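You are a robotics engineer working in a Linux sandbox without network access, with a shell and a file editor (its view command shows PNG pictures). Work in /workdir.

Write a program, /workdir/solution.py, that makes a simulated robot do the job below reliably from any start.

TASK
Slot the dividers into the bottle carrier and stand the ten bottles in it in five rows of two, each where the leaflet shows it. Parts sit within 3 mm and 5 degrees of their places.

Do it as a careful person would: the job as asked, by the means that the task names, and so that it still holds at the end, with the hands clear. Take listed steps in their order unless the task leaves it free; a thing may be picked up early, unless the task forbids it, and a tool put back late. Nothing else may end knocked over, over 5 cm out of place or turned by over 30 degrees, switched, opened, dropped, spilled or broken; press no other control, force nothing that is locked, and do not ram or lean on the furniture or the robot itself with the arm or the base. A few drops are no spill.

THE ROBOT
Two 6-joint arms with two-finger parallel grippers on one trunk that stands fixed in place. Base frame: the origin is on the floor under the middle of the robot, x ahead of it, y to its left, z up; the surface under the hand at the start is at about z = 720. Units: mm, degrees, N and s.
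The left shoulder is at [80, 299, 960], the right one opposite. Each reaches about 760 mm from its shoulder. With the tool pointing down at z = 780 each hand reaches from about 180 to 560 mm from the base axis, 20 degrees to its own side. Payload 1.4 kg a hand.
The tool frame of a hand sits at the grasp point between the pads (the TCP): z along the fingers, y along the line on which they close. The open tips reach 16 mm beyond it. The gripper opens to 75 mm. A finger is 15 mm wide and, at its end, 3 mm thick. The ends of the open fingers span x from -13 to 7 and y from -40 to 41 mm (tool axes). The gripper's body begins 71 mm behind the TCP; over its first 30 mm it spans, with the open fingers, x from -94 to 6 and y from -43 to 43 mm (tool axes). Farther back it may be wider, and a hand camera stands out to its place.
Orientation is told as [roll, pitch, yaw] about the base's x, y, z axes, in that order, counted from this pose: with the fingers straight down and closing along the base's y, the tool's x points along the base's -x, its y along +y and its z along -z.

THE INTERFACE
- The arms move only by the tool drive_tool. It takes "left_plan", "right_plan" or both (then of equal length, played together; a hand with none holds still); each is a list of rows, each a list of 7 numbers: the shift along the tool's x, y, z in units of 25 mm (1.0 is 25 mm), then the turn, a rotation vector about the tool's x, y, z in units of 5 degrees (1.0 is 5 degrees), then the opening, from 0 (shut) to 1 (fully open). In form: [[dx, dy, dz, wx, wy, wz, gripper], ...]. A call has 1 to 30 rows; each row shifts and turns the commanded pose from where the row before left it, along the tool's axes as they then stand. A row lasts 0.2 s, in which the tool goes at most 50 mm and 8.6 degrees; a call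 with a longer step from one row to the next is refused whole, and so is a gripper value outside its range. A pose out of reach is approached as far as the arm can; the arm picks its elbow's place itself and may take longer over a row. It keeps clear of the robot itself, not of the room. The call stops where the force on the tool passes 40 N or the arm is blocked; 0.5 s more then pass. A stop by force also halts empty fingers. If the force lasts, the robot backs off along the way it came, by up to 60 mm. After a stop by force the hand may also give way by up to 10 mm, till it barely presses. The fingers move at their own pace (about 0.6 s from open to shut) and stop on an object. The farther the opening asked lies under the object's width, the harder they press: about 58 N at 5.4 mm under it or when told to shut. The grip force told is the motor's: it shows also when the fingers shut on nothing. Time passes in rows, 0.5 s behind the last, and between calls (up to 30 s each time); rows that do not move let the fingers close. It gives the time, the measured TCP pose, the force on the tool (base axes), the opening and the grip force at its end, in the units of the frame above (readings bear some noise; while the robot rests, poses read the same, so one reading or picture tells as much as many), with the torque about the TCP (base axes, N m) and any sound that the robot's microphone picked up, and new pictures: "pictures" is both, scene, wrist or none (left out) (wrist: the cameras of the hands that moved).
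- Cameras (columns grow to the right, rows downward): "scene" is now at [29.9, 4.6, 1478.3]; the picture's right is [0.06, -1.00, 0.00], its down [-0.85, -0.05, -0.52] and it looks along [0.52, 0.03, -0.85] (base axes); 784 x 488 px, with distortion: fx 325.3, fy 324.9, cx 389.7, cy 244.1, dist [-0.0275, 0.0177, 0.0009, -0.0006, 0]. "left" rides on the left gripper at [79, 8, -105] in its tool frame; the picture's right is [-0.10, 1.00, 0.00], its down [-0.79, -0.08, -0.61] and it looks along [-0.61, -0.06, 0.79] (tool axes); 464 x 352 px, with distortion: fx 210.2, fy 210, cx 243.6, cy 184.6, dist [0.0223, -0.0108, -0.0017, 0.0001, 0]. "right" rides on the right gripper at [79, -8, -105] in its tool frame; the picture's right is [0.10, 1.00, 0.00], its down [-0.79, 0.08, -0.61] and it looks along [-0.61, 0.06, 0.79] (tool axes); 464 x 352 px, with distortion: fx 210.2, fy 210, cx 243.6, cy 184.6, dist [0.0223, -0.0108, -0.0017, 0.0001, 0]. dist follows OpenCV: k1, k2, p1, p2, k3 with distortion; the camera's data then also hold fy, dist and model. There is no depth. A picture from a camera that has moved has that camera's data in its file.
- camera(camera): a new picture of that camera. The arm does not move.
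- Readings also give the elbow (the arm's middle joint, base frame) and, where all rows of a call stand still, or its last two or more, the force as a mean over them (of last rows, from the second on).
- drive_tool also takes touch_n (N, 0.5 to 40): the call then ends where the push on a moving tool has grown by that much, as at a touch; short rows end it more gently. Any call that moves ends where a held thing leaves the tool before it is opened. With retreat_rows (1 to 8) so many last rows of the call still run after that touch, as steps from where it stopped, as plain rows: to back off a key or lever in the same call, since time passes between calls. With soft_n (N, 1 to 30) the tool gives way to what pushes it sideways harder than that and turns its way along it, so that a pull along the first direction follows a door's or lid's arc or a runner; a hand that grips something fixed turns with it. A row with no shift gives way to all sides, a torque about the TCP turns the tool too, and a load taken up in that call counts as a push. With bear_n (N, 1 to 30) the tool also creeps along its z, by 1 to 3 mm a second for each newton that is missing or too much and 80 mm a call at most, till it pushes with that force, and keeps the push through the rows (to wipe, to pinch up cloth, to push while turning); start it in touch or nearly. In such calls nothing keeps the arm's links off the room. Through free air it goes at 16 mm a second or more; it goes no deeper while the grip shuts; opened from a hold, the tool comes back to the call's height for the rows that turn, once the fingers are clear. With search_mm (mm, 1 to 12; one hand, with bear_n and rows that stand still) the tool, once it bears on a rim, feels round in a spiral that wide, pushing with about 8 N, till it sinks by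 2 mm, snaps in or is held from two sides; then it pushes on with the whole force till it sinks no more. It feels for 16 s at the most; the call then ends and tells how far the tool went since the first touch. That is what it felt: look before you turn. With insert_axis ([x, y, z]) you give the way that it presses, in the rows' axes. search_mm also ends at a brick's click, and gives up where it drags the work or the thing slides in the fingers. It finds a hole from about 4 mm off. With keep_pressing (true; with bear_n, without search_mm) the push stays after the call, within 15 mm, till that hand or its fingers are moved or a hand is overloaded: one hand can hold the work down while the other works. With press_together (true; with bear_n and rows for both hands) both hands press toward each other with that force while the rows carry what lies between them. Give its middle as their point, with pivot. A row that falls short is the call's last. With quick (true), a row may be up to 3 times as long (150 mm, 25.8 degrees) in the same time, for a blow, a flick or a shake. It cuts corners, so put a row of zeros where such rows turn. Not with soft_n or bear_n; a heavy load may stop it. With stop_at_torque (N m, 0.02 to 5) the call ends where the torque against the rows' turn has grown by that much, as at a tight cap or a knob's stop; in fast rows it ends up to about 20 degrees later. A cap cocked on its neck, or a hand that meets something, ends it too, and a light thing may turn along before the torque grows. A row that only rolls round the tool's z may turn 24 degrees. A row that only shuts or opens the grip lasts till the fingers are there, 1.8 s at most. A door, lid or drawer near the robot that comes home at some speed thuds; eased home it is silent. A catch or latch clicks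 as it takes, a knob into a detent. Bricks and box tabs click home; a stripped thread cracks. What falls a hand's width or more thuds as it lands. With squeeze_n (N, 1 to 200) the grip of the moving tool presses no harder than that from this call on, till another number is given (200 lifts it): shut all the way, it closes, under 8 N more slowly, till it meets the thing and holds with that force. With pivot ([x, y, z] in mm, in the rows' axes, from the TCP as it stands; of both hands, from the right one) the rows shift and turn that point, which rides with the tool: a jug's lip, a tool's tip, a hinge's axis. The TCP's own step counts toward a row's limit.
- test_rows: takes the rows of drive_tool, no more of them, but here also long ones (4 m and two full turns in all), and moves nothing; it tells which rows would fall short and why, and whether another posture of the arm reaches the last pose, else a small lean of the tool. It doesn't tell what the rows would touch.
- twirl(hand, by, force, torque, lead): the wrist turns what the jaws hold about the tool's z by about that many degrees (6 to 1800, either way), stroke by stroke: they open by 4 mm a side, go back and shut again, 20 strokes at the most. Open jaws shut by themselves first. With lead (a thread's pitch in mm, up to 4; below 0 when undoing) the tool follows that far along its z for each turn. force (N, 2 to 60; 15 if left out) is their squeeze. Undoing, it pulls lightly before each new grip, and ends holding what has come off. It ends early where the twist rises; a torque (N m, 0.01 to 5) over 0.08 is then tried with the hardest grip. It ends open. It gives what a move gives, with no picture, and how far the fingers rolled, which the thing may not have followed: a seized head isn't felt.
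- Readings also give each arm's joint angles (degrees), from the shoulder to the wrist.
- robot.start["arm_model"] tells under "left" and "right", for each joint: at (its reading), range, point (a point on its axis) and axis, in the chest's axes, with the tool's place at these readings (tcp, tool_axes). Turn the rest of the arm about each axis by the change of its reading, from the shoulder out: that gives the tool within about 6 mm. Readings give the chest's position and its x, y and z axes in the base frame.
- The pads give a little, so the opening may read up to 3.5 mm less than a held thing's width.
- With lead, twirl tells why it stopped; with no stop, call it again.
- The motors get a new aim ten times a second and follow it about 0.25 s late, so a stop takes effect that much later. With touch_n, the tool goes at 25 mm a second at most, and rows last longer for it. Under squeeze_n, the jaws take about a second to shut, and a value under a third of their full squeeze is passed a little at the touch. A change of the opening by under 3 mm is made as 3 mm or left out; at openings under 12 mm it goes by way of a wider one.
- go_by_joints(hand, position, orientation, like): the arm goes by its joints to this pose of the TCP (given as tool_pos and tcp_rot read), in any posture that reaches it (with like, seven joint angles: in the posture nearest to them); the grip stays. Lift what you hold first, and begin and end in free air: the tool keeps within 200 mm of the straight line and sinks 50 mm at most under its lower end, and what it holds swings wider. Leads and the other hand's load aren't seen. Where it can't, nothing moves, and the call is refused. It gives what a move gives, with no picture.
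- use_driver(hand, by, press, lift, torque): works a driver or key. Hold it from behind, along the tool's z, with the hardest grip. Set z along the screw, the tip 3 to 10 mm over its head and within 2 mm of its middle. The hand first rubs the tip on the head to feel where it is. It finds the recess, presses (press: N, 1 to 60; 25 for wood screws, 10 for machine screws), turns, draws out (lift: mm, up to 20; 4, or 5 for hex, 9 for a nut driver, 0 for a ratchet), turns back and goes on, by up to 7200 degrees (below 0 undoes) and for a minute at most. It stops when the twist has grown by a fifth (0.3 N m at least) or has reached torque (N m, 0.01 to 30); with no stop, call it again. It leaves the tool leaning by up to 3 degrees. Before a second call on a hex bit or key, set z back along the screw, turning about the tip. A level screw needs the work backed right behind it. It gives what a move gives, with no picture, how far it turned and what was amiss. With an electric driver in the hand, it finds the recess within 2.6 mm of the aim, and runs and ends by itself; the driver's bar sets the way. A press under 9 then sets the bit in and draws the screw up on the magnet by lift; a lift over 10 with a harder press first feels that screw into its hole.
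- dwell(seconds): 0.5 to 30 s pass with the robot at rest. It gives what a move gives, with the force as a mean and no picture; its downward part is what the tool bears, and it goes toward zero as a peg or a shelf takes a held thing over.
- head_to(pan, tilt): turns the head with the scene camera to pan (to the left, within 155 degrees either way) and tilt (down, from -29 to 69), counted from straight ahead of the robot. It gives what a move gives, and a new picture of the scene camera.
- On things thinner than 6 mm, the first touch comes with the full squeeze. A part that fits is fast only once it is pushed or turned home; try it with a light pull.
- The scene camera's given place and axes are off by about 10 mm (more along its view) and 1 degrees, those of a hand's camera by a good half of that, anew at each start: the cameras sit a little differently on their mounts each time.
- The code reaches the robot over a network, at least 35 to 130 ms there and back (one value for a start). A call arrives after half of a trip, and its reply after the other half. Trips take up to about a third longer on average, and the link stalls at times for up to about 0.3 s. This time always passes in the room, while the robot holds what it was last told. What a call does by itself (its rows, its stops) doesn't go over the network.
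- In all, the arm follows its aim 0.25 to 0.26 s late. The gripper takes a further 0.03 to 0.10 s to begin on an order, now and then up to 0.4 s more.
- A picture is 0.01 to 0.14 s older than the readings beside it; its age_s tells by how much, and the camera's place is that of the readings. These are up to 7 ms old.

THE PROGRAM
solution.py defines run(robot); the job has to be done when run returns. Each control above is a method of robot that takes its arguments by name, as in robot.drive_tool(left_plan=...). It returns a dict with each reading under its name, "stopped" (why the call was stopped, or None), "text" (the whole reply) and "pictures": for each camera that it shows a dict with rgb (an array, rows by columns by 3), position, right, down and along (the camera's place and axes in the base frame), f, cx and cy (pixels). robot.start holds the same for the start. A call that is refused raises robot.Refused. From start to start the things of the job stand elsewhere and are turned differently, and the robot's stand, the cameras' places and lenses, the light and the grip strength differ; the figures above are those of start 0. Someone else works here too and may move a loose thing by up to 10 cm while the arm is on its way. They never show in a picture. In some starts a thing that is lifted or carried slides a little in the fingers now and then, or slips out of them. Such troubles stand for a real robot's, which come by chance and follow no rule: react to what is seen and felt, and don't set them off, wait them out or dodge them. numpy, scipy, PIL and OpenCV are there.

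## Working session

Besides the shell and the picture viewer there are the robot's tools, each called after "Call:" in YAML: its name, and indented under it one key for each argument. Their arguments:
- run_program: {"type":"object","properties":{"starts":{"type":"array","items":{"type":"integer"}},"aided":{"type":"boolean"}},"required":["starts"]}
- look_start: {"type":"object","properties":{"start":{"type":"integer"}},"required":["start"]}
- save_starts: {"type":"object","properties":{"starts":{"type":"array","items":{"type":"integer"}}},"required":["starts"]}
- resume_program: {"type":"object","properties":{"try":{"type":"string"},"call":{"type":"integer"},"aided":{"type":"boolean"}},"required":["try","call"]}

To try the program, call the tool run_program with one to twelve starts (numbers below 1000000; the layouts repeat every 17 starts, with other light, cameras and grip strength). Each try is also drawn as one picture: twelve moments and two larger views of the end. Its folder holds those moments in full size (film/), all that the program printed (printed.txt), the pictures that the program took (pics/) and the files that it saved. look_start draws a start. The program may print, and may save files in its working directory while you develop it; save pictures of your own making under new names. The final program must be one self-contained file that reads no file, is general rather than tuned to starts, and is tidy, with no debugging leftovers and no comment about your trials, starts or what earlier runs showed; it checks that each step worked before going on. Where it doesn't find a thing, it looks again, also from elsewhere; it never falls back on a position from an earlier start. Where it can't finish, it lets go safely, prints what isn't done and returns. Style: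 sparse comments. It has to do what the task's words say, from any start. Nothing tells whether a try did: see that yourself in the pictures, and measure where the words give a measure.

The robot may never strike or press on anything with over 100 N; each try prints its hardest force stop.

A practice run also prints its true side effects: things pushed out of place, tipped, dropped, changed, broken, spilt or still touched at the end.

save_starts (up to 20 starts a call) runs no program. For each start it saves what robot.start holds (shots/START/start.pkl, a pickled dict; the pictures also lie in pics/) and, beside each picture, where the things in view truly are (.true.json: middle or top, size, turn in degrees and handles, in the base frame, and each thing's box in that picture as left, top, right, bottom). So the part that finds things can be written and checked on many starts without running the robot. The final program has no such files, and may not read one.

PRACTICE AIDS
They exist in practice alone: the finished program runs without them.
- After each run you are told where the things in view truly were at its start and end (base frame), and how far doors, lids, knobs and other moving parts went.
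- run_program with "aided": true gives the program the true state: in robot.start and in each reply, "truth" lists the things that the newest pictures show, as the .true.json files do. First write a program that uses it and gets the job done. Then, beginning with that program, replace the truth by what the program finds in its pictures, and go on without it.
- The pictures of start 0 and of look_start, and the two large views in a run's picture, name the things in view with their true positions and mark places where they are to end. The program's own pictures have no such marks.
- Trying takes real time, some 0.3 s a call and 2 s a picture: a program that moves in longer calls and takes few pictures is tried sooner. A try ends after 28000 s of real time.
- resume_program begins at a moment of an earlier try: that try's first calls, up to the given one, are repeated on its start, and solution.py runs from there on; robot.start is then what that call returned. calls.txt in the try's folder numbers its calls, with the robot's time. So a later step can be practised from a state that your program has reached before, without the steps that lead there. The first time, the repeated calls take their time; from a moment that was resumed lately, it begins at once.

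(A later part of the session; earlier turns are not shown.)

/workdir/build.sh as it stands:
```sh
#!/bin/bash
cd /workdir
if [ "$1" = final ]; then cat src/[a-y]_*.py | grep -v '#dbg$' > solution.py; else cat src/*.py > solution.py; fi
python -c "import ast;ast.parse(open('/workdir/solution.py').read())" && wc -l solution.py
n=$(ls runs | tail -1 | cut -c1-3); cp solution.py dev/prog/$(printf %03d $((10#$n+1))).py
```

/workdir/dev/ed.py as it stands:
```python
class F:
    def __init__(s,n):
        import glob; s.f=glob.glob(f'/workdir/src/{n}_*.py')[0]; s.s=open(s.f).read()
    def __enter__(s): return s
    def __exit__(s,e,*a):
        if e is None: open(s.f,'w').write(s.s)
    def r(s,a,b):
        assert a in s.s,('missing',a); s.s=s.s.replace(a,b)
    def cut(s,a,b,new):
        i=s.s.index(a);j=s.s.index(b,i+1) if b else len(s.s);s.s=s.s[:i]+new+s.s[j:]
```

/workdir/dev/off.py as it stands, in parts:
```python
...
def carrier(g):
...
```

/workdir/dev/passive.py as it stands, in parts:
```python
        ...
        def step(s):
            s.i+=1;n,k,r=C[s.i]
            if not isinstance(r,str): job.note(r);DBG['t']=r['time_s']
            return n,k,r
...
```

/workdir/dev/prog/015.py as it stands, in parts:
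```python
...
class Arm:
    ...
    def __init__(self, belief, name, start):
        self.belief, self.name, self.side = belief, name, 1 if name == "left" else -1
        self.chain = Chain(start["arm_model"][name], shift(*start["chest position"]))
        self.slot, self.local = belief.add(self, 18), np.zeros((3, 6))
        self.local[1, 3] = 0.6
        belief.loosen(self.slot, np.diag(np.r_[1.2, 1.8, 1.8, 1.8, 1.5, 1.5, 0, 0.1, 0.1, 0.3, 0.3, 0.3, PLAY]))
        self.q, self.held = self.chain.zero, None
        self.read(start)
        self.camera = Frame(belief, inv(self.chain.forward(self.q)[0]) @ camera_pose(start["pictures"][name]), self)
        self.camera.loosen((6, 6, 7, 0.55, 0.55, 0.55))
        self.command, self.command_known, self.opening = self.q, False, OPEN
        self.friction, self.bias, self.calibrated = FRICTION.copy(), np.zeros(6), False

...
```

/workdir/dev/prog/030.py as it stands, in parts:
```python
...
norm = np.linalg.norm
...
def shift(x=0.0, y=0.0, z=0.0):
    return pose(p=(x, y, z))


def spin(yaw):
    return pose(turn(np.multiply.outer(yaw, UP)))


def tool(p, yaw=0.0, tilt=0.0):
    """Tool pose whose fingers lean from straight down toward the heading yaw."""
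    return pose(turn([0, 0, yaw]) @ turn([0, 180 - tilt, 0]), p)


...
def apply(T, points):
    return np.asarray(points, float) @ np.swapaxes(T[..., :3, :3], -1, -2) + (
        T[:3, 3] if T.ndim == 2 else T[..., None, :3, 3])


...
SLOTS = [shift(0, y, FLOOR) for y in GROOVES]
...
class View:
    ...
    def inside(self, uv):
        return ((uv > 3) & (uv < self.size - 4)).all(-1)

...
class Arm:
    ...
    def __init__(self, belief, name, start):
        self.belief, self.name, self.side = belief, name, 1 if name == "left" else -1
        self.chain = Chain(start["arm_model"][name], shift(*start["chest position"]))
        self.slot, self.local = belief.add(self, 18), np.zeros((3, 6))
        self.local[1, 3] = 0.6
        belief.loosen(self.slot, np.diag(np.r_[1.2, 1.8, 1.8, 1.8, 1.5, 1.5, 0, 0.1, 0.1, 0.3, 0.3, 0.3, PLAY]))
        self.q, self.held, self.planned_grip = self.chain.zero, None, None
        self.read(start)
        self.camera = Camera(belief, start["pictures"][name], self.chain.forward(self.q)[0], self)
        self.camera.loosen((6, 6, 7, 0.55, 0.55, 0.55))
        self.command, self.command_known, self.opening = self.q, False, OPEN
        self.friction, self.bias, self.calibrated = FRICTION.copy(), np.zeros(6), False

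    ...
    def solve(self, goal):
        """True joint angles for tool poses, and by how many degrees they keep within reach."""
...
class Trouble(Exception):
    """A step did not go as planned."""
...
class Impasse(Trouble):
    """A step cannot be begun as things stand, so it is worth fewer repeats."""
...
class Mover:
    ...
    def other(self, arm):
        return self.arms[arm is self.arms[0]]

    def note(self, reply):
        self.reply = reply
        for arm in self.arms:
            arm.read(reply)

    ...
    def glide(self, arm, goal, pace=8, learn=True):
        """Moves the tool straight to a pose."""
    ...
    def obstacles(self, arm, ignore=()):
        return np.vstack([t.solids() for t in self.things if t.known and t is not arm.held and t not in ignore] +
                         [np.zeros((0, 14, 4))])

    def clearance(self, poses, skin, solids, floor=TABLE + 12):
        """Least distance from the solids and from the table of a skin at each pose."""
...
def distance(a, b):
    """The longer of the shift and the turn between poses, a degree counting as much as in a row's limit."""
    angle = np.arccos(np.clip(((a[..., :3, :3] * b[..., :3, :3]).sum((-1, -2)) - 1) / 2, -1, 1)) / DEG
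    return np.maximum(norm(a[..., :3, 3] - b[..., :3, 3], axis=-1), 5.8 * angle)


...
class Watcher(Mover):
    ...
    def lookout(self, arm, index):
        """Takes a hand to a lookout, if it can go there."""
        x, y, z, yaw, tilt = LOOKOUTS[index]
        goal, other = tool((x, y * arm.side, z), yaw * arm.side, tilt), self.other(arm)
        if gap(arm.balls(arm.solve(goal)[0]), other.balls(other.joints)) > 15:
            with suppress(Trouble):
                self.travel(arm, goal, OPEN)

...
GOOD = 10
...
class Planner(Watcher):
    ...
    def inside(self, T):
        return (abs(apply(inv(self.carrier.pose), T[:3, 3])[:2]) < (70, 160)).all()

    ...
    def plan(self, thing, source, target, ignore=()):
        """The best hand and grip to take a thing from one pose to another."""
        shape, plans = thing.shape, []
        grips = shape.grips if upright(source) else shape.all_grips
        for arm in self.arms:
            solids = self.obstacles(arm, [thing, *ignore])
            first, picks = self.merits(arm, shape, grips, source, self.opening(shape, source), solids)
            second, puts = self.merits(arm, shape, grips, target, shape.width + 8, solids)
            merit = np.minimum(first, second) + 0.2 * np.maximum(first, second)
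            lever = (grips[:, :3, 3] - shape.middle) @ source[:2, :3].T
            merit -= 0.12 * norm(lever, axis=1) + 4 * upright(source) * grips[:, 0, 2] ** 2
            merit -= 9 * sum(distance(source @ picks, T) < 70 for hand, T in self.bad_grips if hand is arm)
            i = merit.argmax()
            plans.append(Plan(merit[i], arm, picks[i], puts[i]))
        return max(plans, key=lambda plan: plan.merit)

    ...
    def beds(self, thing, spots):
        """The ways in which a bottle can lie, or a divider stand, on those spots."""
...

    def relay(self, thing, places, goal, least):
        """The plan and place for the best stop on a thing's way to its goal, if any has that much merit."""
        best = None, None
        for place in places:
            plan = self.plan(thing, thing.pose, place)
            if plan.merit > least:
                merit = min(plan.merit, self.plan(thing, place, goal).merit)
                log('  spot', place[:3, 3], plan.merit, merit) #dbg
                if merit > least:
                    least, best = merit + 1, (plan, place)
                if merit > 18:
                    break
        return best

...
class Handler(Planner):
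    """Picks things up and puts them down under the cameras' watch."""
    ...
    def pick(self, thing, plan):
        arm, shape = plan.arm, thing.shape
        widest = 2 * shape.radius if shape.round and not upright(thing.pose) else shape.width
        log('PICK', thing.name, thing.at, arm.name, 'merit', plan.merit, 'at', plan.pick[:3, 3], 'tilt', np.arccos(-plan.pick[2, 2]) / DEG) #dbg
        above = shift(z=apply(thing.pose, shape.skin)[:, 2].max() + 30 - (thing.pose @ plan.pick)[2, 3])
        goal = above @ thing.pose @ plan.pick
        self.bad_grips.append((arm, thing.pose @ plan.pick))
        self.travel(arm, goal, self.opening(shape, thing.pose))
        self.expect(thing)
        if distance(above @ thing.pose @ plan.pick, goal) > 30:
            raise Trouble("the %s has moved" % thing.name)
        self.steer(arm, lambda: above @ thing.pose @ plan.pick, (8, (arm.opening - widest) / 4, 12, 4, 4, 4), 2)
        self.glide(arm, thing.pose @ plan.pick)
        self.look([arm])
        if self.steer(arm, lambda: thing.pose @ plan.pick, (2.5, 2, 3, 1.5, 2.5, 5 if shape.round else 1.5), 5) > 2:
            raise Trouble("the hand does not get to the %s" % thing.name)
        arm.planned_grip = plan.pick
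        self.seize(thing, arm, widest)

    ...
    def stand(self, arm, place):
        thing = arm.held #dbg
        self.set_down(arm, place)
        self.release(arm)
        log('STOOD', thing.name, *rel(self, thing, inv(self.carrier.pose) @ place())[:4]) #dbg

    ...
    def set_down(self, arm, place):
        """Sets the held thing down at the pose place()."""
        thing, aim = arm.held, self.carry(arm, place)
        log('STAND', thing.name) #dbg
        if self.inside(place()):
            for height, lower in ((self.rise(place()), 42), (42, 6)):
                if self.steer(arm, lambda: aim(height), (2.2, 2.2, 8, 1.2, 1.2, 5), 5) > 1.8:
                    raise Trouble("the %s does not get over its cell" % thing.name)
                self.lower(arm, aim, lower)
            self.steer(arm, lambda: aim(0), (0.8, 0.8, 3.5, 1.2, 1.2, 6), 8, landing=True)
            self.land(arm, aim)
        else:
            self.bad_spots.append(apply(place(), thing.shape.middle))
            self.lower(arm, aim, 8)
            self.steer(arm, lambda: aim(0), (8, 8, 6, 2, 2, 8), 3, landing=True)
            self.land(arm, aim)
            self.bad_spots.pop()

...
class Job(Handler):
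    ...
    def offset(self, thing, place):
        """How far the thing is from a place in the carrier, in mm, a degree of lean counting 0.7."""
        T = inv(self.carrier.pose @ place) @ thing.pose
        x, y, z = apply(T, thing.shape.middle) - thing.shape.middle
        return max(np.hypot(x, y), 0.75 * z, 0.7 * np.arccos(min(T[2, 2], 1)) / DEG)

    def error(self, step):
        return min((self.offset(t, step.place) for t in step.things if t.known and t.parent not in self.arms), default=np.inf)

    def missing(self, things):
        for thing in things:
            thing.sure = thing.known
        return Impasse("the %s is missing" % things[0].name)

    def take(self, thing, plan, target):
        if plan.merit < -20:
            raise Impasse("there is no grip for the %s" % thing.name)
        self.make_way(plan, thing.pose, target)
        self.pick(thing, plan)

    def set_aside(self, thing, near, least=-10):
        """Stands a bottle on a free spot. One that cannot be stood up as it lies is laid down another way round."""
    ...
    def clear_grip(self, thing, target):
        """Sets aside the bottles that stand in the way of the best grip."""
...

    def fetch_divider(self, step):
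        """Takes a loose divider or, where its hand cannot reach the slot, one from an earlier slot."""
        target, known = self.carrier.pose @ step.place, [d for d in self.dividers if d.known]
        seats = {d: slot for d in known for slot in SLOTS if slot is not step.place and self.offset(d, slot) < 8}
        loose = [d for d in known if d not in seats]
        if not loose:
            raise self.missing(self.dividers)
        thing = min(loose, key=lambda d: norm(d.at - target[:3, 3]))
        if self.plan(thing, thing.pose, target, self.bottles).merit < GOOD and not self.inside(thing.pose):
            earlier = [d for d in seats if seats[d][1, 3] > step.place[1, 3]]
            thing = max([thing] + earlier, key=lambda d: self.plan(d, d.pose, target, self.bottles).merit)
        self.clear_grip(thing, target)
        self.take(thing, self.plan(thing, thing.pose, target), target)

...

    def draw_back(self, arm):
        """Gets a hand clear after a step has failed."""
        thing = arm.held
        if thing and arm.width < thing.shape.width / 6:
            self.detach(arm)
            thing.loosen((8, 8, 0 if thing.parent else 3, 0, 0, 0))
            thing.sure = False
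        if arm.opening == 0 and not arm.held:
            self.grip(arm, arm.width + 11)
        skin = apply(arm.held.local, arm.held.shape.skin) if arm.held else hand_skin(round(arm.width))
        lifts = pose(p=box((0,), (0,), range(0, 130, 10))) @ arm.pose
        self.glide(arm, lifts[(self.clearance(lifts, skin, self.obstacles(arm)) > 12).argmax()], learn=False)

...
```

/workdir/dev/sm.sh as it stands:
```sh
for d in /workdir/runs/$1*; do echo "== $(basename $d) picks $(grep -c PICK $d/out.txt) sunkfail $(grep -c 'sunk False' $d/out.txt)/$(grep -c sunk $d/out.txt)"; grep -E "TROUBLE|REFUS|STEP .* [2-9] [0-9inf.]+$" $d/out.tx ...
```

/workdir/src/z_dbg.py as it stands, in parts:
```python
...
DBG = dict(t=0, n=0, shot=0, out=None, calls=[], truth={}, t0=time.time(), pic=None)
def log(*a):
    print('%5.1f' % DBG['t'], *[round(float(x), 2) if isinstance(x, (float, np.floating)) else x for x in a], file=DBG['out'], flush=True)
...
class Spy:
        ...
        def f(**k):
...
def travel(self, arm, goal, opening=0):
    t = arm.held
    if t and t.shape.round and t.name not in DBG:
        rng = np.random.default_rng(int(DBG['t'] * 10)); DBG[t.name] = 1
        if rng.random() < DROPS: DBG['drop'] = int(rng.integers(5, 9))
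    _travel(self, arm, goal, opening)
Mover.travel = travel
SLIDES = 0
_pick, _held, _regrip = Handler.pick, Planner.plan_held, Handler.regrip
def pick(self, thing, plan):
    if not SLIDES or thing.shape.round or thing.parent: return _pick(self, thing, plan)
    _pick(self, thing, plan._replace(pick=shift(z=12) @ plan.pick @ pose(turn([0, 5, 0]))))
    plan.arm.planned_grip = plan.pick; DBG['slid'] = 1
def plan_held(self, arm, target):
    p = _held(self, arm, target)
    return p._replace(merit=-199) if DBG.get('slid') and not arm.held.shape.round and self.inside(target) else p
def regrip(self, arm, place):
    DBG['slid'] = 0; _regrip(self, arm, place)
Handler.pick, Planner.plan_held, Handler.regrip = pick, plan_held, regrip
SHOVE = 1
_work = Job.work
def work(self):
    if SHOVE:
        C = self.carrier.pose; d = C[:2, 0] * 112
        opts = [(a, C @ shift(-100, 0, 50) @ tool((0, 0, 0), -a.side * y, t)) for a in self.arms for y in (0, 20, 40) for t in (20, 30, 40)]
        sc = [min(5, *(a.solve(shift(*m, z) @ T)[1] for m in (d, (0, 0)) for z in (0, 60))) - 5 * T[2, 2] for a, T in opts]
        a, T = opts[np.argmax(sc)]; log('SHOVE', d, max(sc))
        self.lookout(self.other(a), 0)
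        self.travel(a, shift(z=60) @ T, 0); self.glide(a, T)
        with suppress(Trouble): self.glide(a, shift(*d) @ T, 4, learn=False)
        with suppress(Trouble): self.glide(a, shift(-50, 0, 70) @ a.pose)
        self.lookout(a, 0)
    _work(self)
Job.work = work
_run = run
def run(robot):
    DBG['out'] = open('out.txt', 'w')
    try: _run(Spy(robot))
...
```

Call:
run_program:
  starts: [68,71,78,79]
  aided: true

```text
start 68: the program ran to its end; ended at 973 s after 901 calls; force stops 0; side effects: none; picture: runs/030_start68/film.png
truly, at the start (base frame, mm): bottle carrier middle [580.0, 10.0, 771.0], turned -75.0 degrees; divider middle [554.0, 425.0, 760.0], turned -94.0 degrees; divider middle [550.0, 375.0, 760.0], turned -94.0 degrees; divider middle [547.0, 325.0, 760.0], turned -94.0 degrees; divider middle [543.0, 275.0, 760.0], turned -94.0 degrees; small black sports bottle middle [391.0, -375.0, 801.0], turned 1.0 degrees; small pink bottle middle [426.0, 359.0, 792.0], turned 33.0 degrees; small green bottle middle [561.0, -241.0, 798.0], turned 75.0 degrees; small blue bottle middle [390.0, -285.0, 793.0], turned 112.0 degrees; coral pocket flask middle [419.0, 273.0, 800.0], turned 144.0 degrees; small lilac bottle middle [564.0, -413.0, 798.0], turned -174.0 degrees; purple pocket flask middle [475.0, -242.0, 800.0], turned -137.0 degrees; small white bottle middle [432.0, 445.0, 799.0], turned -105.0 degrees; small yellow bottle middle [478.0, -414.0, 785.0], turned -63.0 degrees; small grey bottle middle [532.0, -328.0, 787.0], turned -26.0 degrees; small bottle tray middle [477.0, -328.0, 726.0], turned -89.0 degrees
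truly, at the end (base frame, mm): bottle carrier middle [571.0, 16.0, 771.0], turned -66.0 degrees; divider middle [584.0, -12.0, 766.0], turned -67.0 degrees; divider middle [608.0, -67.0, 766.0], turned -66.0 degrees; divider middle [560.0, 43.0, 766.0], turned -66.0 degrees; divider middle [535.0, 99.0, 766.0], turned -66.0 degrees; small black sports bottle middle [552.0, 140.0, 808.0], turned 29.0 degrees; small pink bottle middle [494.0, 114.0, 798.0], turned -23.0 degrees; small green bottle middle [575.0, 84.0, 804.0], turned 133.0 degrees; small blue bottle middle [518.0, 58.0, 799.0], turned -173.0 degrees; coral pocket flask middle [601.0, 29.0, 806.0], turned 88.0 degrees; small lilac bottle middle [542.0, 3.0, 804.0], turned -150.0 degrees; purple pocket flask middle [626.0, -26.0, 806.0], turned -122.0 degrees; small white bottle middle [568.0, -52.0, 805.0], turned -172.0 degrees; small yellow bottle middle [650.0, -83.0, 791.0], turned 42.0 degrees; small grey bottle middle [592.0, -108.0, 793.0], turned 43.0 degrees; small bottle tray middle [477.0, -328.0, 726.0], turned -89.0 degrees

start 71: the program ran to its end; ended at 1728 s after 1937 calls; force stops 0; side effects: none; picture: runs/030_start71/film.png
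truly, at the start (base frame, mm): bottle carrier middle [573.0, -6.0, 771.0], turned -94.0 degrees; divider middle [518.0, 395.0, 760.0], turned -91.0 degrees; divider middle [517.0, 345.0, 760.0], turned -91.0 degrees; divider middle [515.0, 295.0, 760.0], turned -91.0 degrees; divider middle [514.0, 245.0, 760.0], turned -91.0 degrees; small black sports bottle middle [399.0, -399.0, 801.0], turned 0.0 degrees; small pink bottle middle [393.0, 323.0, 792.0], turned 36.0 degrees; small green bottle middle [571.0, -268.0, 798.0], turned 74.0 degrees; small blue bottle middle [399.0, -309.0, 793.0], turned 111.0 degrees; coral pocket flask middle [391.0, 237.0, 800.0], turned 147.0 degrees; small lilac bottle middle [571.0, -440.0, 798.0], turned -175.0 degrees; purple pocket flask middle [485.0, -268.0, 800.0], turned -138.0 degrees; small white bottle middle [395.0, 409.0, 799.0], turned -102.0 degrees; small yellow bottle middle [485.0, -440.0, 785.0], turned -64.0 degrees; small grey bottle middle [540.0, -354.0, 787.0], turned -27.0 degrees; small bottle tray middle [485.0, -354.0, 726.0], turned -90.0 degrees
truly, at the end (base frame, mm): bottle carrier middle [643.0, -21.0, 771.0], turned -89.0 degrees; divider middle [518.0, 395.0, 760.0], turned -91.0 degrees; divider middle [517.0, 345.0, 760.0], turned -91.0 degrees; divider middle [515.0, 295.0, 760.0], turned -91.0 degrees; divider middle [641.0, 70.0, 766.0], turned -89.0 degrees; small black sports bottle middle [399.0, -399.0, 801.0], turned 0.0 degrees; small pink bottle middle [393.0, 323.0, 792.0], turned 36.0 degrees; small green bottle middle [571.0, -268.0, 798.0], turned 74.0 degrees; small blue bottle middle [399.0, -309.0, 793.0], turned 111.0 degrees; coral pocket flask middle [459.0, 494.0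, 796.0], turned -157.0 degrees; small lilac bottle middle [571.0, -440.0, 798.0], turned -175.0 degrees; purple pocket flask middle [485.0, -268.0, 800.0], turned -138.0 degrees; small white bottle middle [395.0, 409.0, 799.0], turned -102.0 degrees; small yellow bottle middle [679.0, -142.0, 791.0], turned -112.0 degrees; small grey bottle middle [614.0, -143.0, 793.0], turned -28.0 degrees; small bottle tray middle [485.0, -354.0, 726.0], turned -90.0 degrees
Not done: the second divider is not in its place.
Not done: the third divider is not in its place.
Not done: the fourth divider is not in its place.
Not done: the black bottle is not in its place.
Not done: the pink bottle is not in its place.
Not done: the green bottle is not in its place.
Not done: the blue bottle is not in its place.
Not done: the coral bottle is not in its place.
Not done: the lilac bottle is not in its place.
Not done: the purple bottle is not in its place.
Not done: the white bottle is not in its place.

start 78: the program ran to its end; ended at 1970 s after 2246 calls; force stops 0; side effects: none; picture: runs/030_start78/film.png
truly, at the start (base frame, mm): bottle carrier middle [575.0, 13.0, 771.0], turned -94.0 degrees; divider middle [540.0, 421.0, 760.0], turned -85.0 degrees; divider middle [545.0, 371.0, 760.0], turned -85.0 degrees; divider middle [550.0, 322.0, 760.0], turned -85.0 degrees; divider middle [554.0, 272.0, 760.0], turned -85.0 degrees; small black sports bottle middle [391.0, -349.0, 801.0], turned -4.0 degrees; small pink bottle middle [425.0, 335.0, 792.0], turned 42.0 degrees; small green bottle middle [572.0, -231.0, 798.0], turned 70.0 degrees; small blue bottle middle [397.0, -259.0, 793.0], turned 107.0 degrees; coral pocket flask middle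 [433.0, 249.0, 800.0], turned 153.0 degrees; small lilac bottle middle [559.0, -402.0, 798.0], turned -179.0 degrees; purple pocket flask middle [486.0, -225.0, 800.0], turned -142.0 degrees; small white bottle middle [417.0, 421.0, 799.0], turned -96.0 degrees; small yellow bottle middle [474.0, -396.0, 785.0], turned -68.0 degrees; small grey bottle middle [535.0, -314.0, 787.0], turned -31.0 degrees; small bottle tray middle [480.0, -310.0, 726.0], turned -94.0 degrees
truly, at the end (base frame, mm): bottle carrier middle [648.0, 0.0, 771.0], turned -91.0 degrees; divider middle [540.0, 421.0, 760.0], turned -85.0 degrees; divider middle [545.0, 371.0, 760.0], turned -85.0 degrees; divider middle [550.0, 322.0, 760.0], turned -85.0 degrees; divider middle [405.0, 66.0, 756.0], turned -120.0 degrees; small black sports bottle middle [391.0, -349.0, 801.0], turned -4.0 degrees; small pink bottle middle [425.0, 335.0, 792.0], turned 42.0 degrees; small green bottle middle [572.0, -231.0, 798.0], turned 70.0 degrees; small blue bottle middle [397.0, -259.0, 793.0], turned 107.0 degrees; coral pocket flask middle [547.0, 527.0, 796.0], turned 144.0 degrees; small lilac bottle middle [559.0, -402.0, 798.0], turned -179.0 degrees; purple pocket flask middle [486.0, -225.0, 800.0], turned -142.0 degrees; small white bottle middle [417.0, 421.0, 799.0], turned -96.0 degrees; small yellow bottle middle [474.0, -396.0, 785.0], turned -68.0 degrees; small grey bottle middle [535.0, -314.0, 787.0], turned -31.0 degrees; small bottle tray middle [480.0, -310.0, 726.0], turned -94.0 degrees
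Not done: the first divider is not in its place.
Not done: the second divider is not in its place.
Not done: the third divider is not in its place.
Not done: the fourth divider is not in its place.
Not done: the black bottle is not in its place.
Not done: the pink bottle is not in its place.
Not done: the green bottle is not in its place.
Not done: the blue bottle is not in its place.
Not done: the coral bottle is not in its place.
Not done: the lilac bottle is not in its place.
Not done: the purple bottle is not in its place.
Not done: the white bottle is not in its place.
Not done: the yellow bottle is not in its place.
Not done: the grey bottle is not in its place.

start 79: the program ran to its end; ended at 1895 s after 2134 calls; force stops 0; side effects: none; picture: runs/030_start79/film.png
truly, at the start (base frame, mm): bottle carrier middle [562.0, -18.0, 771.0], turned -111.0 degrees; divider middle [521.0, 438.0, 760.0], turned -80.0 degrees; divider middle [530.0, 388.0, 760.0], turned -80.0 degrees; divider middle [539.0, 339.0, 760.0], turned -80.0 degrees; divider middle [547.0, 290.0, 760.0], turned -80.0 degrees; small black sports bottle middle [392.0, -395.0, 801.0], turned 1.0 degrees; small pink bottle middle [413.0, 342.0, 792.0], turned 47.0 degrees; small green bottle middle [562.0, -262.0, 798.0], turned 75.0 degrees; small blue bottle middle [390.0, -305.0, 793.0], turned 112.0 degrees; coral pocket flask middle [428.0, 258.0, 800.0], turned 158.0 degrees; small lilac bottle middle [564.0, -434.0, 798.0], turned -174.0 degrees; purple pocket flask middle [476.0, -263.0, 800.0], turned -137.0 degrees; small white bottle middle [398.0, 427.0, 799.0], turned -91.0 degrees; small yellow bottle middle [478.0, -435.0, 785.0], turned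 -63.0 degrees; small grey bottle middle [532.0, -348.0, 787.0], turned -26.0 degrees; small bottle tray middle [477.0, -349.0, 726.0], turned -89.0 degrees
truly, at the end (base frame, mm): bottle carrier middle [627.0, -31.0, 771.0], turned -115.0 degrees; divider middle [521.0, 438.0, 760.0], turned -80.0 degrees; divider middle [530.0, 388.0, 760.0], turned -80.0 degrees; divider middle [539.0, 339.0, 760.0], turned -80.0 degrees; divider middle [486.0, 569.0, 756.0], turned -61.0 degrees; small black sports bottle middle [392.0, -395.0, 801.0], turned 1.0 degrees; small pink bottle middle [413.0, 342.0, 792.0], turned 47.0 degrees; small green bottle middle [562.0, -262.0, 798.0], turned 75.0 degrees; small blue bottle middle [390.0, -305.0, 793.0], turned 112.0 degrees; coral pocket flask middle [601.0, 200.0, 796.0], turned 128.0 degrees; small lilac bottle middle [564.0, -434.0, 798.0], turned -174.0 degrees; purple pocket flask middle [476.0, -263.0, 800.0], turned -137.0 degrees; small white bottle middle [398.0, 427.0, 799.0], turned -91.0 degrees; small yellow bottle middle [478.0, -435.0, 785.0], turned -63.0 degrees; small grey bottle middle [532.0, -348.0, 787.0], turned -26.0 degrees; small bottle tray middle [477.0, -349.0, 726.0], turned -89.0 degrees
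Not done: the first divider is not in its place.
Not done: the second divider is not in its place.
Not done: the third divider is not in its place.
Not done: the fourth divider is not in its place.
Not done: the black bottle is not in its place.
Not done: the pink bottle is not in its place.
Not done: the green bottle is not in its place.
Not done: the blue bottle is not in its place.
Not done: the coral bottle is not in its place.
Not done: the lilac bottle is not in its place.
Not done: the purple bottle is not in its place.
Not done: the white bottle is not in its place.
Not done: the yellow bottle is not in its place.
Not done: the grey bottle is not in its place.
```

```bash
cd /workdir/dev; bash sm.sh 030 14 | cut -c1-700; n=$(grep -n "TROUBLE" ../runs/030_start78/out.txt | head -1 | cut -d: -f1); sed -n "/SHOVE/,$((n+12))p" ../runs/030_start78/out.txt | grep -v -E "follow|nudge|shot|travel" | cut -c1-190 | head -50
```

```text
== 030_start68 picks 19 sunkfail 0/5
346 third divider 2 61.07|444 black 2 1.95|
== 030_start71 picks 5 sunkfail 0/1
125 first divider 2 257.46|141 first divider 3 257.63|155 first divider 4 257.67|171 first divider 5 257.72|186 first divider 6 257.72|206 first divider 7 257.7|221 first divider 8 257.71|249 second divider 2 312.88|264 second divider 3 312.97|278 second divider 4 312.91|292 second divider 5 312.91|306 second divider 6 312.94|320 second divider 7 312.92|335 second divider 8 312.95|
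== 030_start78 picks 2 sunkfail 0/0
125 first divider 2 250.92|141 first divider 3 250.86|156 first divider 4 250.85|172 first divider 5 251.01|189 first divider 6 250.96|205 first divider 7 250.92|222 first divider 8 250.85|265 second divider 2 307.75|283 second divider 3 307.72|299 second divider 4 307.79|315 second divider 5 307.76|332 second divider 6 307.72|348 second divider 7 307.7|365 second divider 8 307.73|
== 030_start79 picks 2 sunkfail 0/0
122 first divider 2 314.62|138 first divider 3 314.65|155 first divider 4 314.69|173 first divider 5 314.63|186 first divider 6 314.67|200 first divider 7 314.65|214 first divider 8 314.64|241 second divider 2 357.74|255 second divider 3 357.72|269 second divider 4 357.75|283 second divider 5 357.78|297 second divider 6 357.78|311 second divider 7 357.76|324 second divider 8 357.77|
 24.4 SHOVE [111.77  -7.15] 9.33
```

```bash
cd /workdir/dev; sed -n "/SHOVE/,\$p" ../runs/030_start78/out.txt | grep -v -E "follow|nudge|shot|travel|look|steer" | cut -c1-170 | head -36; grep -h "PICK divider" ../runs/028_start*/out.txt | cut -c1-130 | awk '{print $(NF-8),$(NF-7),$(NF-6),$(NF-5),$(NF-4),$(NF-3),$(NF-2),$NF}' | head -20
```

```text
 24.4 SHOVE [111.77  -7.15] 9.33
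 61.4 STEP first divider 1 169.91
 61.4   spot [540. 530. 720.] 28.15 28.15
 61.4 PICK coral [428.23 250.73 723.12] left merit 28.15 at [ -2.82  -1.03 139.68] tilt 42.0
 65.8     locate left 0 320 0.62
 65.8     locate right 0 186 0.52
 65.8     locate right 1.2 193 0.53
 65.8   find carrier 0.72 [643.31   2.3  720.  ] [ 0.  -0.  -0.2]
 74.7   gripped 46.1 46.78 57.5
 76.9   hold 0.76 slid [-1.85 -0.74 -0.63] [-0.41  1.37  0.  ] w 46.1 
 85.3   hold 0.81 slid [1.44 0.58 1.27] [ 0.52 -1.44  0.  ] w 46.1 
 85.3 STAND coral
 88.2   hold 0.79 slid [ 0.26  0.1  -0.02] [ 0.03 -0.13  0.  ] w 46.1 
 90.1    land left [-2.08  1.29  0.49]
 94.2 STOOD coral [-2.69  0.68 -0.17] 0.01 true [-6.05 -0.84  0.35] tilt 0 abs [-9.69  3.68 -0.46]
 94.2 PICK divider [546.01 276.3  724.11] left merit 23.22 at [-40.   0.  61.] tilt 20.0
102.9   gripped 4.1 5.0 58.1
105.1   hold 0.79 slid [0.55 0.03 0.23] [ 0.07 -0.44 -0.08] w 4.1 
110.0   hold 0.61 slid [ 0.71 -0.11  1.81] [-0.18 -0.43 -0.05] w 4.1 
110.0 STAND divider
112.6   hold 0.66 slid [-1.29  0.03 -0.65] [-0.03  0.97 -0.03] w 4.1 
114.3   hold 0.7 slid [ 0.13  0.   -0.93] [ 0.01  0.36 -0.02] w 4.1 
119.5    land left [ 3.42 -3.55  2.08]
119.5 REGRIP [-0.45  0.2   0.03] [0.18 0.39 0.12]
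123.5   gripped 4.1 5.0 57.4
125.7   hold 0.67 slid [ 1.08 -0.39  1.81] [-0.46 -0.2  -0.29] w 4.0 
125.7 STEP first divider 2 250.92
127.7   hold 0.61 slid [ 0.64 -0.24  1.91] [-0.12 -0.73 -0.11] w 4.0 
127.7 STAND divider
130.3   hold 0.66 slid [-0.76  0.17 -1.77] [ 0.12  0.61 -0.04] w 4.0 
135.4    land left [-2.28  1.49  3.97]
135.4 REGRIP [ 0.56  0.33 -0.88] [ 0.58 -0.12  0.26]
139.5   gripped 4.1 5.0 58.4
141.6   hold 0.67 slid [ 1.27 -0.56 -0.18] [-0.43 -0.57 -0.2 ] w 4.1 
141.6 STEP first divider 3 250.86
143.7   hold 0.69 slid [ 1.7  -0.21  0.4 ] [-0.1  -0.87  0.01] w 4.1 
merit 26.88 at [ 0. 0. 61.] 25.0
merit 25.81 at [ 0. 0. 61.] 30.0
merit 23.3 at [ 0. 0. 61.] 40.0
merit 17.85 at [ 0. 0. 61.] 55.0
merit 24.97 at [ 0. 0. 61.] 30.0
merit 23.3 at [ 0. 0. 61.] 35.0
merit 23.1 at [ 0. 0. 61.] 45.0
merit 16.02 at [ 0. 0. 61.] 55.0
merit 24.85 at [ 0. 0. 61.] 30.0
merit 24.15 at [ 0. 0. 61.] 30.0
merit 23.95 at [ 0. 0. 61.] 40.0
merit 18.0 at [ 0. 0. 61.] 55.0
merit 24.31 at [ 0. 0. 61.] 30.0
merit 24.45 at [ 0. 0. 61.] 35.0
merit 24.19 at [ 0. 0. 61.] 40.0
left merit 20.88 at [-20. 0. 61.] 35.0
merit 26.45 at [ 0. 0. 61.] 25.0
merit 26.16 at [ 0. 0. 61.] 25.0
merit 22.76 at [ 0. 0. 61.] 40.0
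merit 13.75 at [ 0. 0. 61.] 60.0
```

```bash
cd /workdir/dev; sed -n "60,84p" ../runs/028_start2023/out.txt | grep -v -E "follow|nudge|shot|steer" | cut -c1-150; cat > _e.py <<'E'
from ed import F
with F('d') as f:
    f.r('self.q, self.held, self.planned_grip = self.chain.zero, None, None','self.q, self.held = self.chain.zero, None')
with F('g') as f:
    f.r('''        """The best hand and grip to take a thing from one pose to another."""''','''        """The best hand and grip to take a thing from one pose to another. A held divider stays with its hand."""''')
    f.r('''        for arm in self.arms:
            solids = self.obstacles(arm, [thing, *ignore])''','''        for arm in [thing.parent] if thing.parent in self.arms and not shape.round else self.arms:
            solids = self.obstacles(arm, [thing, *ignore])''')
    f.cut('    def relay(','                log(','''    def relay(self, thing, places, goal, least):
        """The plan and place for the best stop on a thing's way to its goal, if any has that much merit."""
        best, held = (None, None), thing.parent in self.arms
        for place in places:
            plan = self.plan_held(thing.parent, place) if held else self.plan(thing, thing.pose, place)
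            if plan.merit > least:
                merit = plan.merit if goal is None else min(plan.merit, self.plan(thing, place, goal).merit)
''')
with F('h') as f:
    f.r('''        goal = above @ thing.pose @ plan.pick
''','''        goal, stance = above @ thing.pose @ plan.pick, self.carrier.pose
''')
    f.r('''        if distance(above @ thing.pose @ plan.pick, goal) > 30:
            raise Trouble("the %s has moved" % thing.name)''','''        if max(distance(above @ thing.pose @ plan.pick, goal), distance(self.carrier.pose, stance)) > 30:
            raise Trouble("the %s or the carrier has moved" % thing.name)''')
    f.r('        arm.planned_grip = plan.pick\n','')
    f.cut('    def regrip(','        log(','''    def regrip(self, arm, place, goal):
        """Rests a divider and takes it anew to suit its goal. It cannot topple, since it stays between the fingers."""
        thing = arm.held
        self.set_down(arm, place)
        grips = thing.local @ spin(thing.shape.spins) @ self.plan(thing, place(), goal).pick
        meant = grips[grips[:, 1, 1].argmax()]
''')
    f.r('''        thing, aim = arm.held, self.carry(arm, place)
        log('STAND', thing.name) #dbg
        if self.inside(place()):''','''        thing, in_cell, aim = arm.held, self.inside(place()), self.carry(arm, place)
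        log('STAND', thing.name) #dbg
        if in_cell:''')
    f.r('''            self.bad_spots.append(apply(place(), thing.shape.middle))
''','''            self.bad_spots.append(apply(place(), thing.shape.middle))
            if self.clearance(place(), thing.shape.skin, self.obstacles(arm), 0) < 10:
                raise Trouble("the spot for the %s is no longer free" % thing.name)
''')
with F('i') as f:
    f.cut('    def fetch_divider(','    def draw_back(','''    def fetch_divider(self, slot, place):
        """Takes a loose divider or, where its hand cannot reach the slot, one from an earlier slot."""
        target, known = place(), [d for d in self.dividers if d.known]
        seats = {d: seat for d in known for seat in SLOTS if seat is not slot and self.offset(d, seat) < 8}
        loose = [d for d in known if d not in seats]
        if not loose:
            raise self.missing(self.dividers)
        thing = min(loose, key=lambda d: norm(d.at - target[:3, 3]))
        if self.plan(thing, thing.pose, target, self.bottles).merit < GOOD and not self.inside(thing.pose):
            earlier = [d for d in seats if seats[d][1, 3] > slot[1, 3]]
            thing = max([thing] + earlier, key=lambda d: self.plan(d, d.pose, target, self.bottles).merit)
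        self.clear_grip(thing, target)
        self.take(thing, self.plan(thing, thing.pose, place()), place())

    def fetch_bottle(self, thing, place):
        if not thing.known:
            raise self.missing([thing])
        plan = self.plan(thing, thing.pose, place())
        if plan.merit < GOOD:
            self.set_aside(thing, place()[:3, 3], plan.merit + 4)
            plan = self.plan(thing, thing.pose, place())
        if plan.merit < 0:
            self.clear_grip(thing, place())
            plan = self.plan(thing, thing.pose, place())
        self.take(thing, plan, place())

    def do(self, step):
        place = self.in_carrier(step.place)
        if not self.holder():
            if step.things is self.dividers:
                self.fetch_divider(step.place, place)
            else:
                self.fetch_bottle(step.things[0], place)
        arm = self.holder()
        if arm.held not in step.things:
            return self.put_down(arm)
        put = self.slot_in if step.things is self.dividers else self.stand
        others = [self.in_carrier(s.place) for s in self.steps if s.things is step.things and self.error(s) > 20]
        for option in [place] + others:
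            if self.plan_held(arm, option()).merit > -20:
                return put(arm, option)
        return self.put_down(arm, place())

    def in_carrier(self, place):
        return lambda: self.carrier.pose @ place

    def holder(self):
        return next((arm for arm in self.arms if arm.held), None)

    def put_down(self, arm, goal=None):
        """Rests the held thing on the table, if possible where it can be taken on to its goal from."""
        thing = arm.held
        for onward, aside in product((goal, None), (True, False)):
            spots = self.spots(thing, thing.at, aside)
            for places in [spots] * thing.shape.round + [self.beds(thing, spots)]:
                plan, place = self.relay(thing, places, onward, -20 if onward is None else -10)
                if plan and (thing.shape.round or onward is None):
                    return self.stand(arm, lambda: place)
                if plan:
                    return self.regrip(arm, lambda: place, goal)
        raise Impasse("there is no place for the %s" % thing.name)

''')
with F('z') as f:
    f.cut('SLIDES = 0','SHOVE = 1','')
    f.cut('SHOVE = 1','_run = run','''SHOVE = 1
_carry = Handler.carry
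def carry(self, arm, place):
    if SHOVE and self.inside(place()):
        DBG['carries'] = DBG.get('carries', 0) + 1
        k = int(abs(self.robot.start['left_tool_pos'][0]) * 10)
        if DBG['carries'] == (1, 1, 3, 4, 5)[k % 5]:
            a = self.other(arm); C = self.carrier.pose; d = C[:2, 0] * 112
            opts = [C @ shift(-100, 0, 50) @ tool((0, 0, 0), -a.side * y, t) for y in (0, 20, 40) for t in (20, 30, 40)]
            sc = [min(5, *(a.solve(shift(*m, z) @ T)[1] for m in (d, (0, 0)) for z in (0, 60))) - 5 * T[2, 2] for T in opts]
            T = opts[np.argmax(sc)]; log('SHOVE', d, max(sc), DBG['carries'])
            self.travel(a, shift(z=60) @ T, 0); self.glide(a, T)
            with suppress(Trouble): self.glide(a, shift(*d) @ T, 4, learn=False)
            with suppress(Trouble): self.glide(a, shift(-50, 0, 70) @ a.pose)
            self.lookout(a, 0)
    return _carry(self, arm, place)
Handler.carry = carry
''')
E
python _e.py; ../build.sh
```

```text
 53.6   hold 0.75 slid [ 0.12 -0.03  0.21] [-0.01 -0.16 -0.  ] w 46.2 
 55.7    land left [-5.67 -0.33  0.26]
 60.0   look carr:70 blac:73 pink:80 gree:76 blue:83 cora:69 lila:66 purp:70 yell:78 grey:69 divi:68 divi:68 divi:63
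 60.0 STOOD coral [-5.04  0.42  0.03] 0.02 true [-3.28  2.51  0.29] tilt 0 abs [-5.04  3.42 -0.27]
 60.0 PICK divider [536.89 280.25 723.92] left merit 26.45 at [ 0.  0. 61.] tilt 25.0
 60.0   travel left room [16.6  18.76] via [459.44 169.74 903.45] [536.9  279.91 824.94] [536.9  279.91 824.94] lack [(0, 0), (0, 0), (0, 0)]
 64.1     locate left 0 324 0.49
 64.1     locate left 1.2 326 0.5
 64.1     locate right 0 351 0.59
 64.1   look carr:14 blac:73 pink:82 gree:78 blue:82 cora:64 lila:68 purp:68 whit:61 yell:78 grey:69 divi:71 divi:78 divi:77 divi:52
 64.1   find carrier 0.71 [523.51  14.46 719.99] [-0.    0.   15.68]
 70.4   look carr:75 divi:63 divi:75 divi:57
 71.6   gripped 4.0 5.0 58.2
 73.8   look carr:70 blac:72 pink:83 gree:78 blue:82 cora:64 lila:68 purp:68 whit:66 yell:78 grey:69 divi:74 divi:77 divi:76 divi:64
2027 solution.py
```

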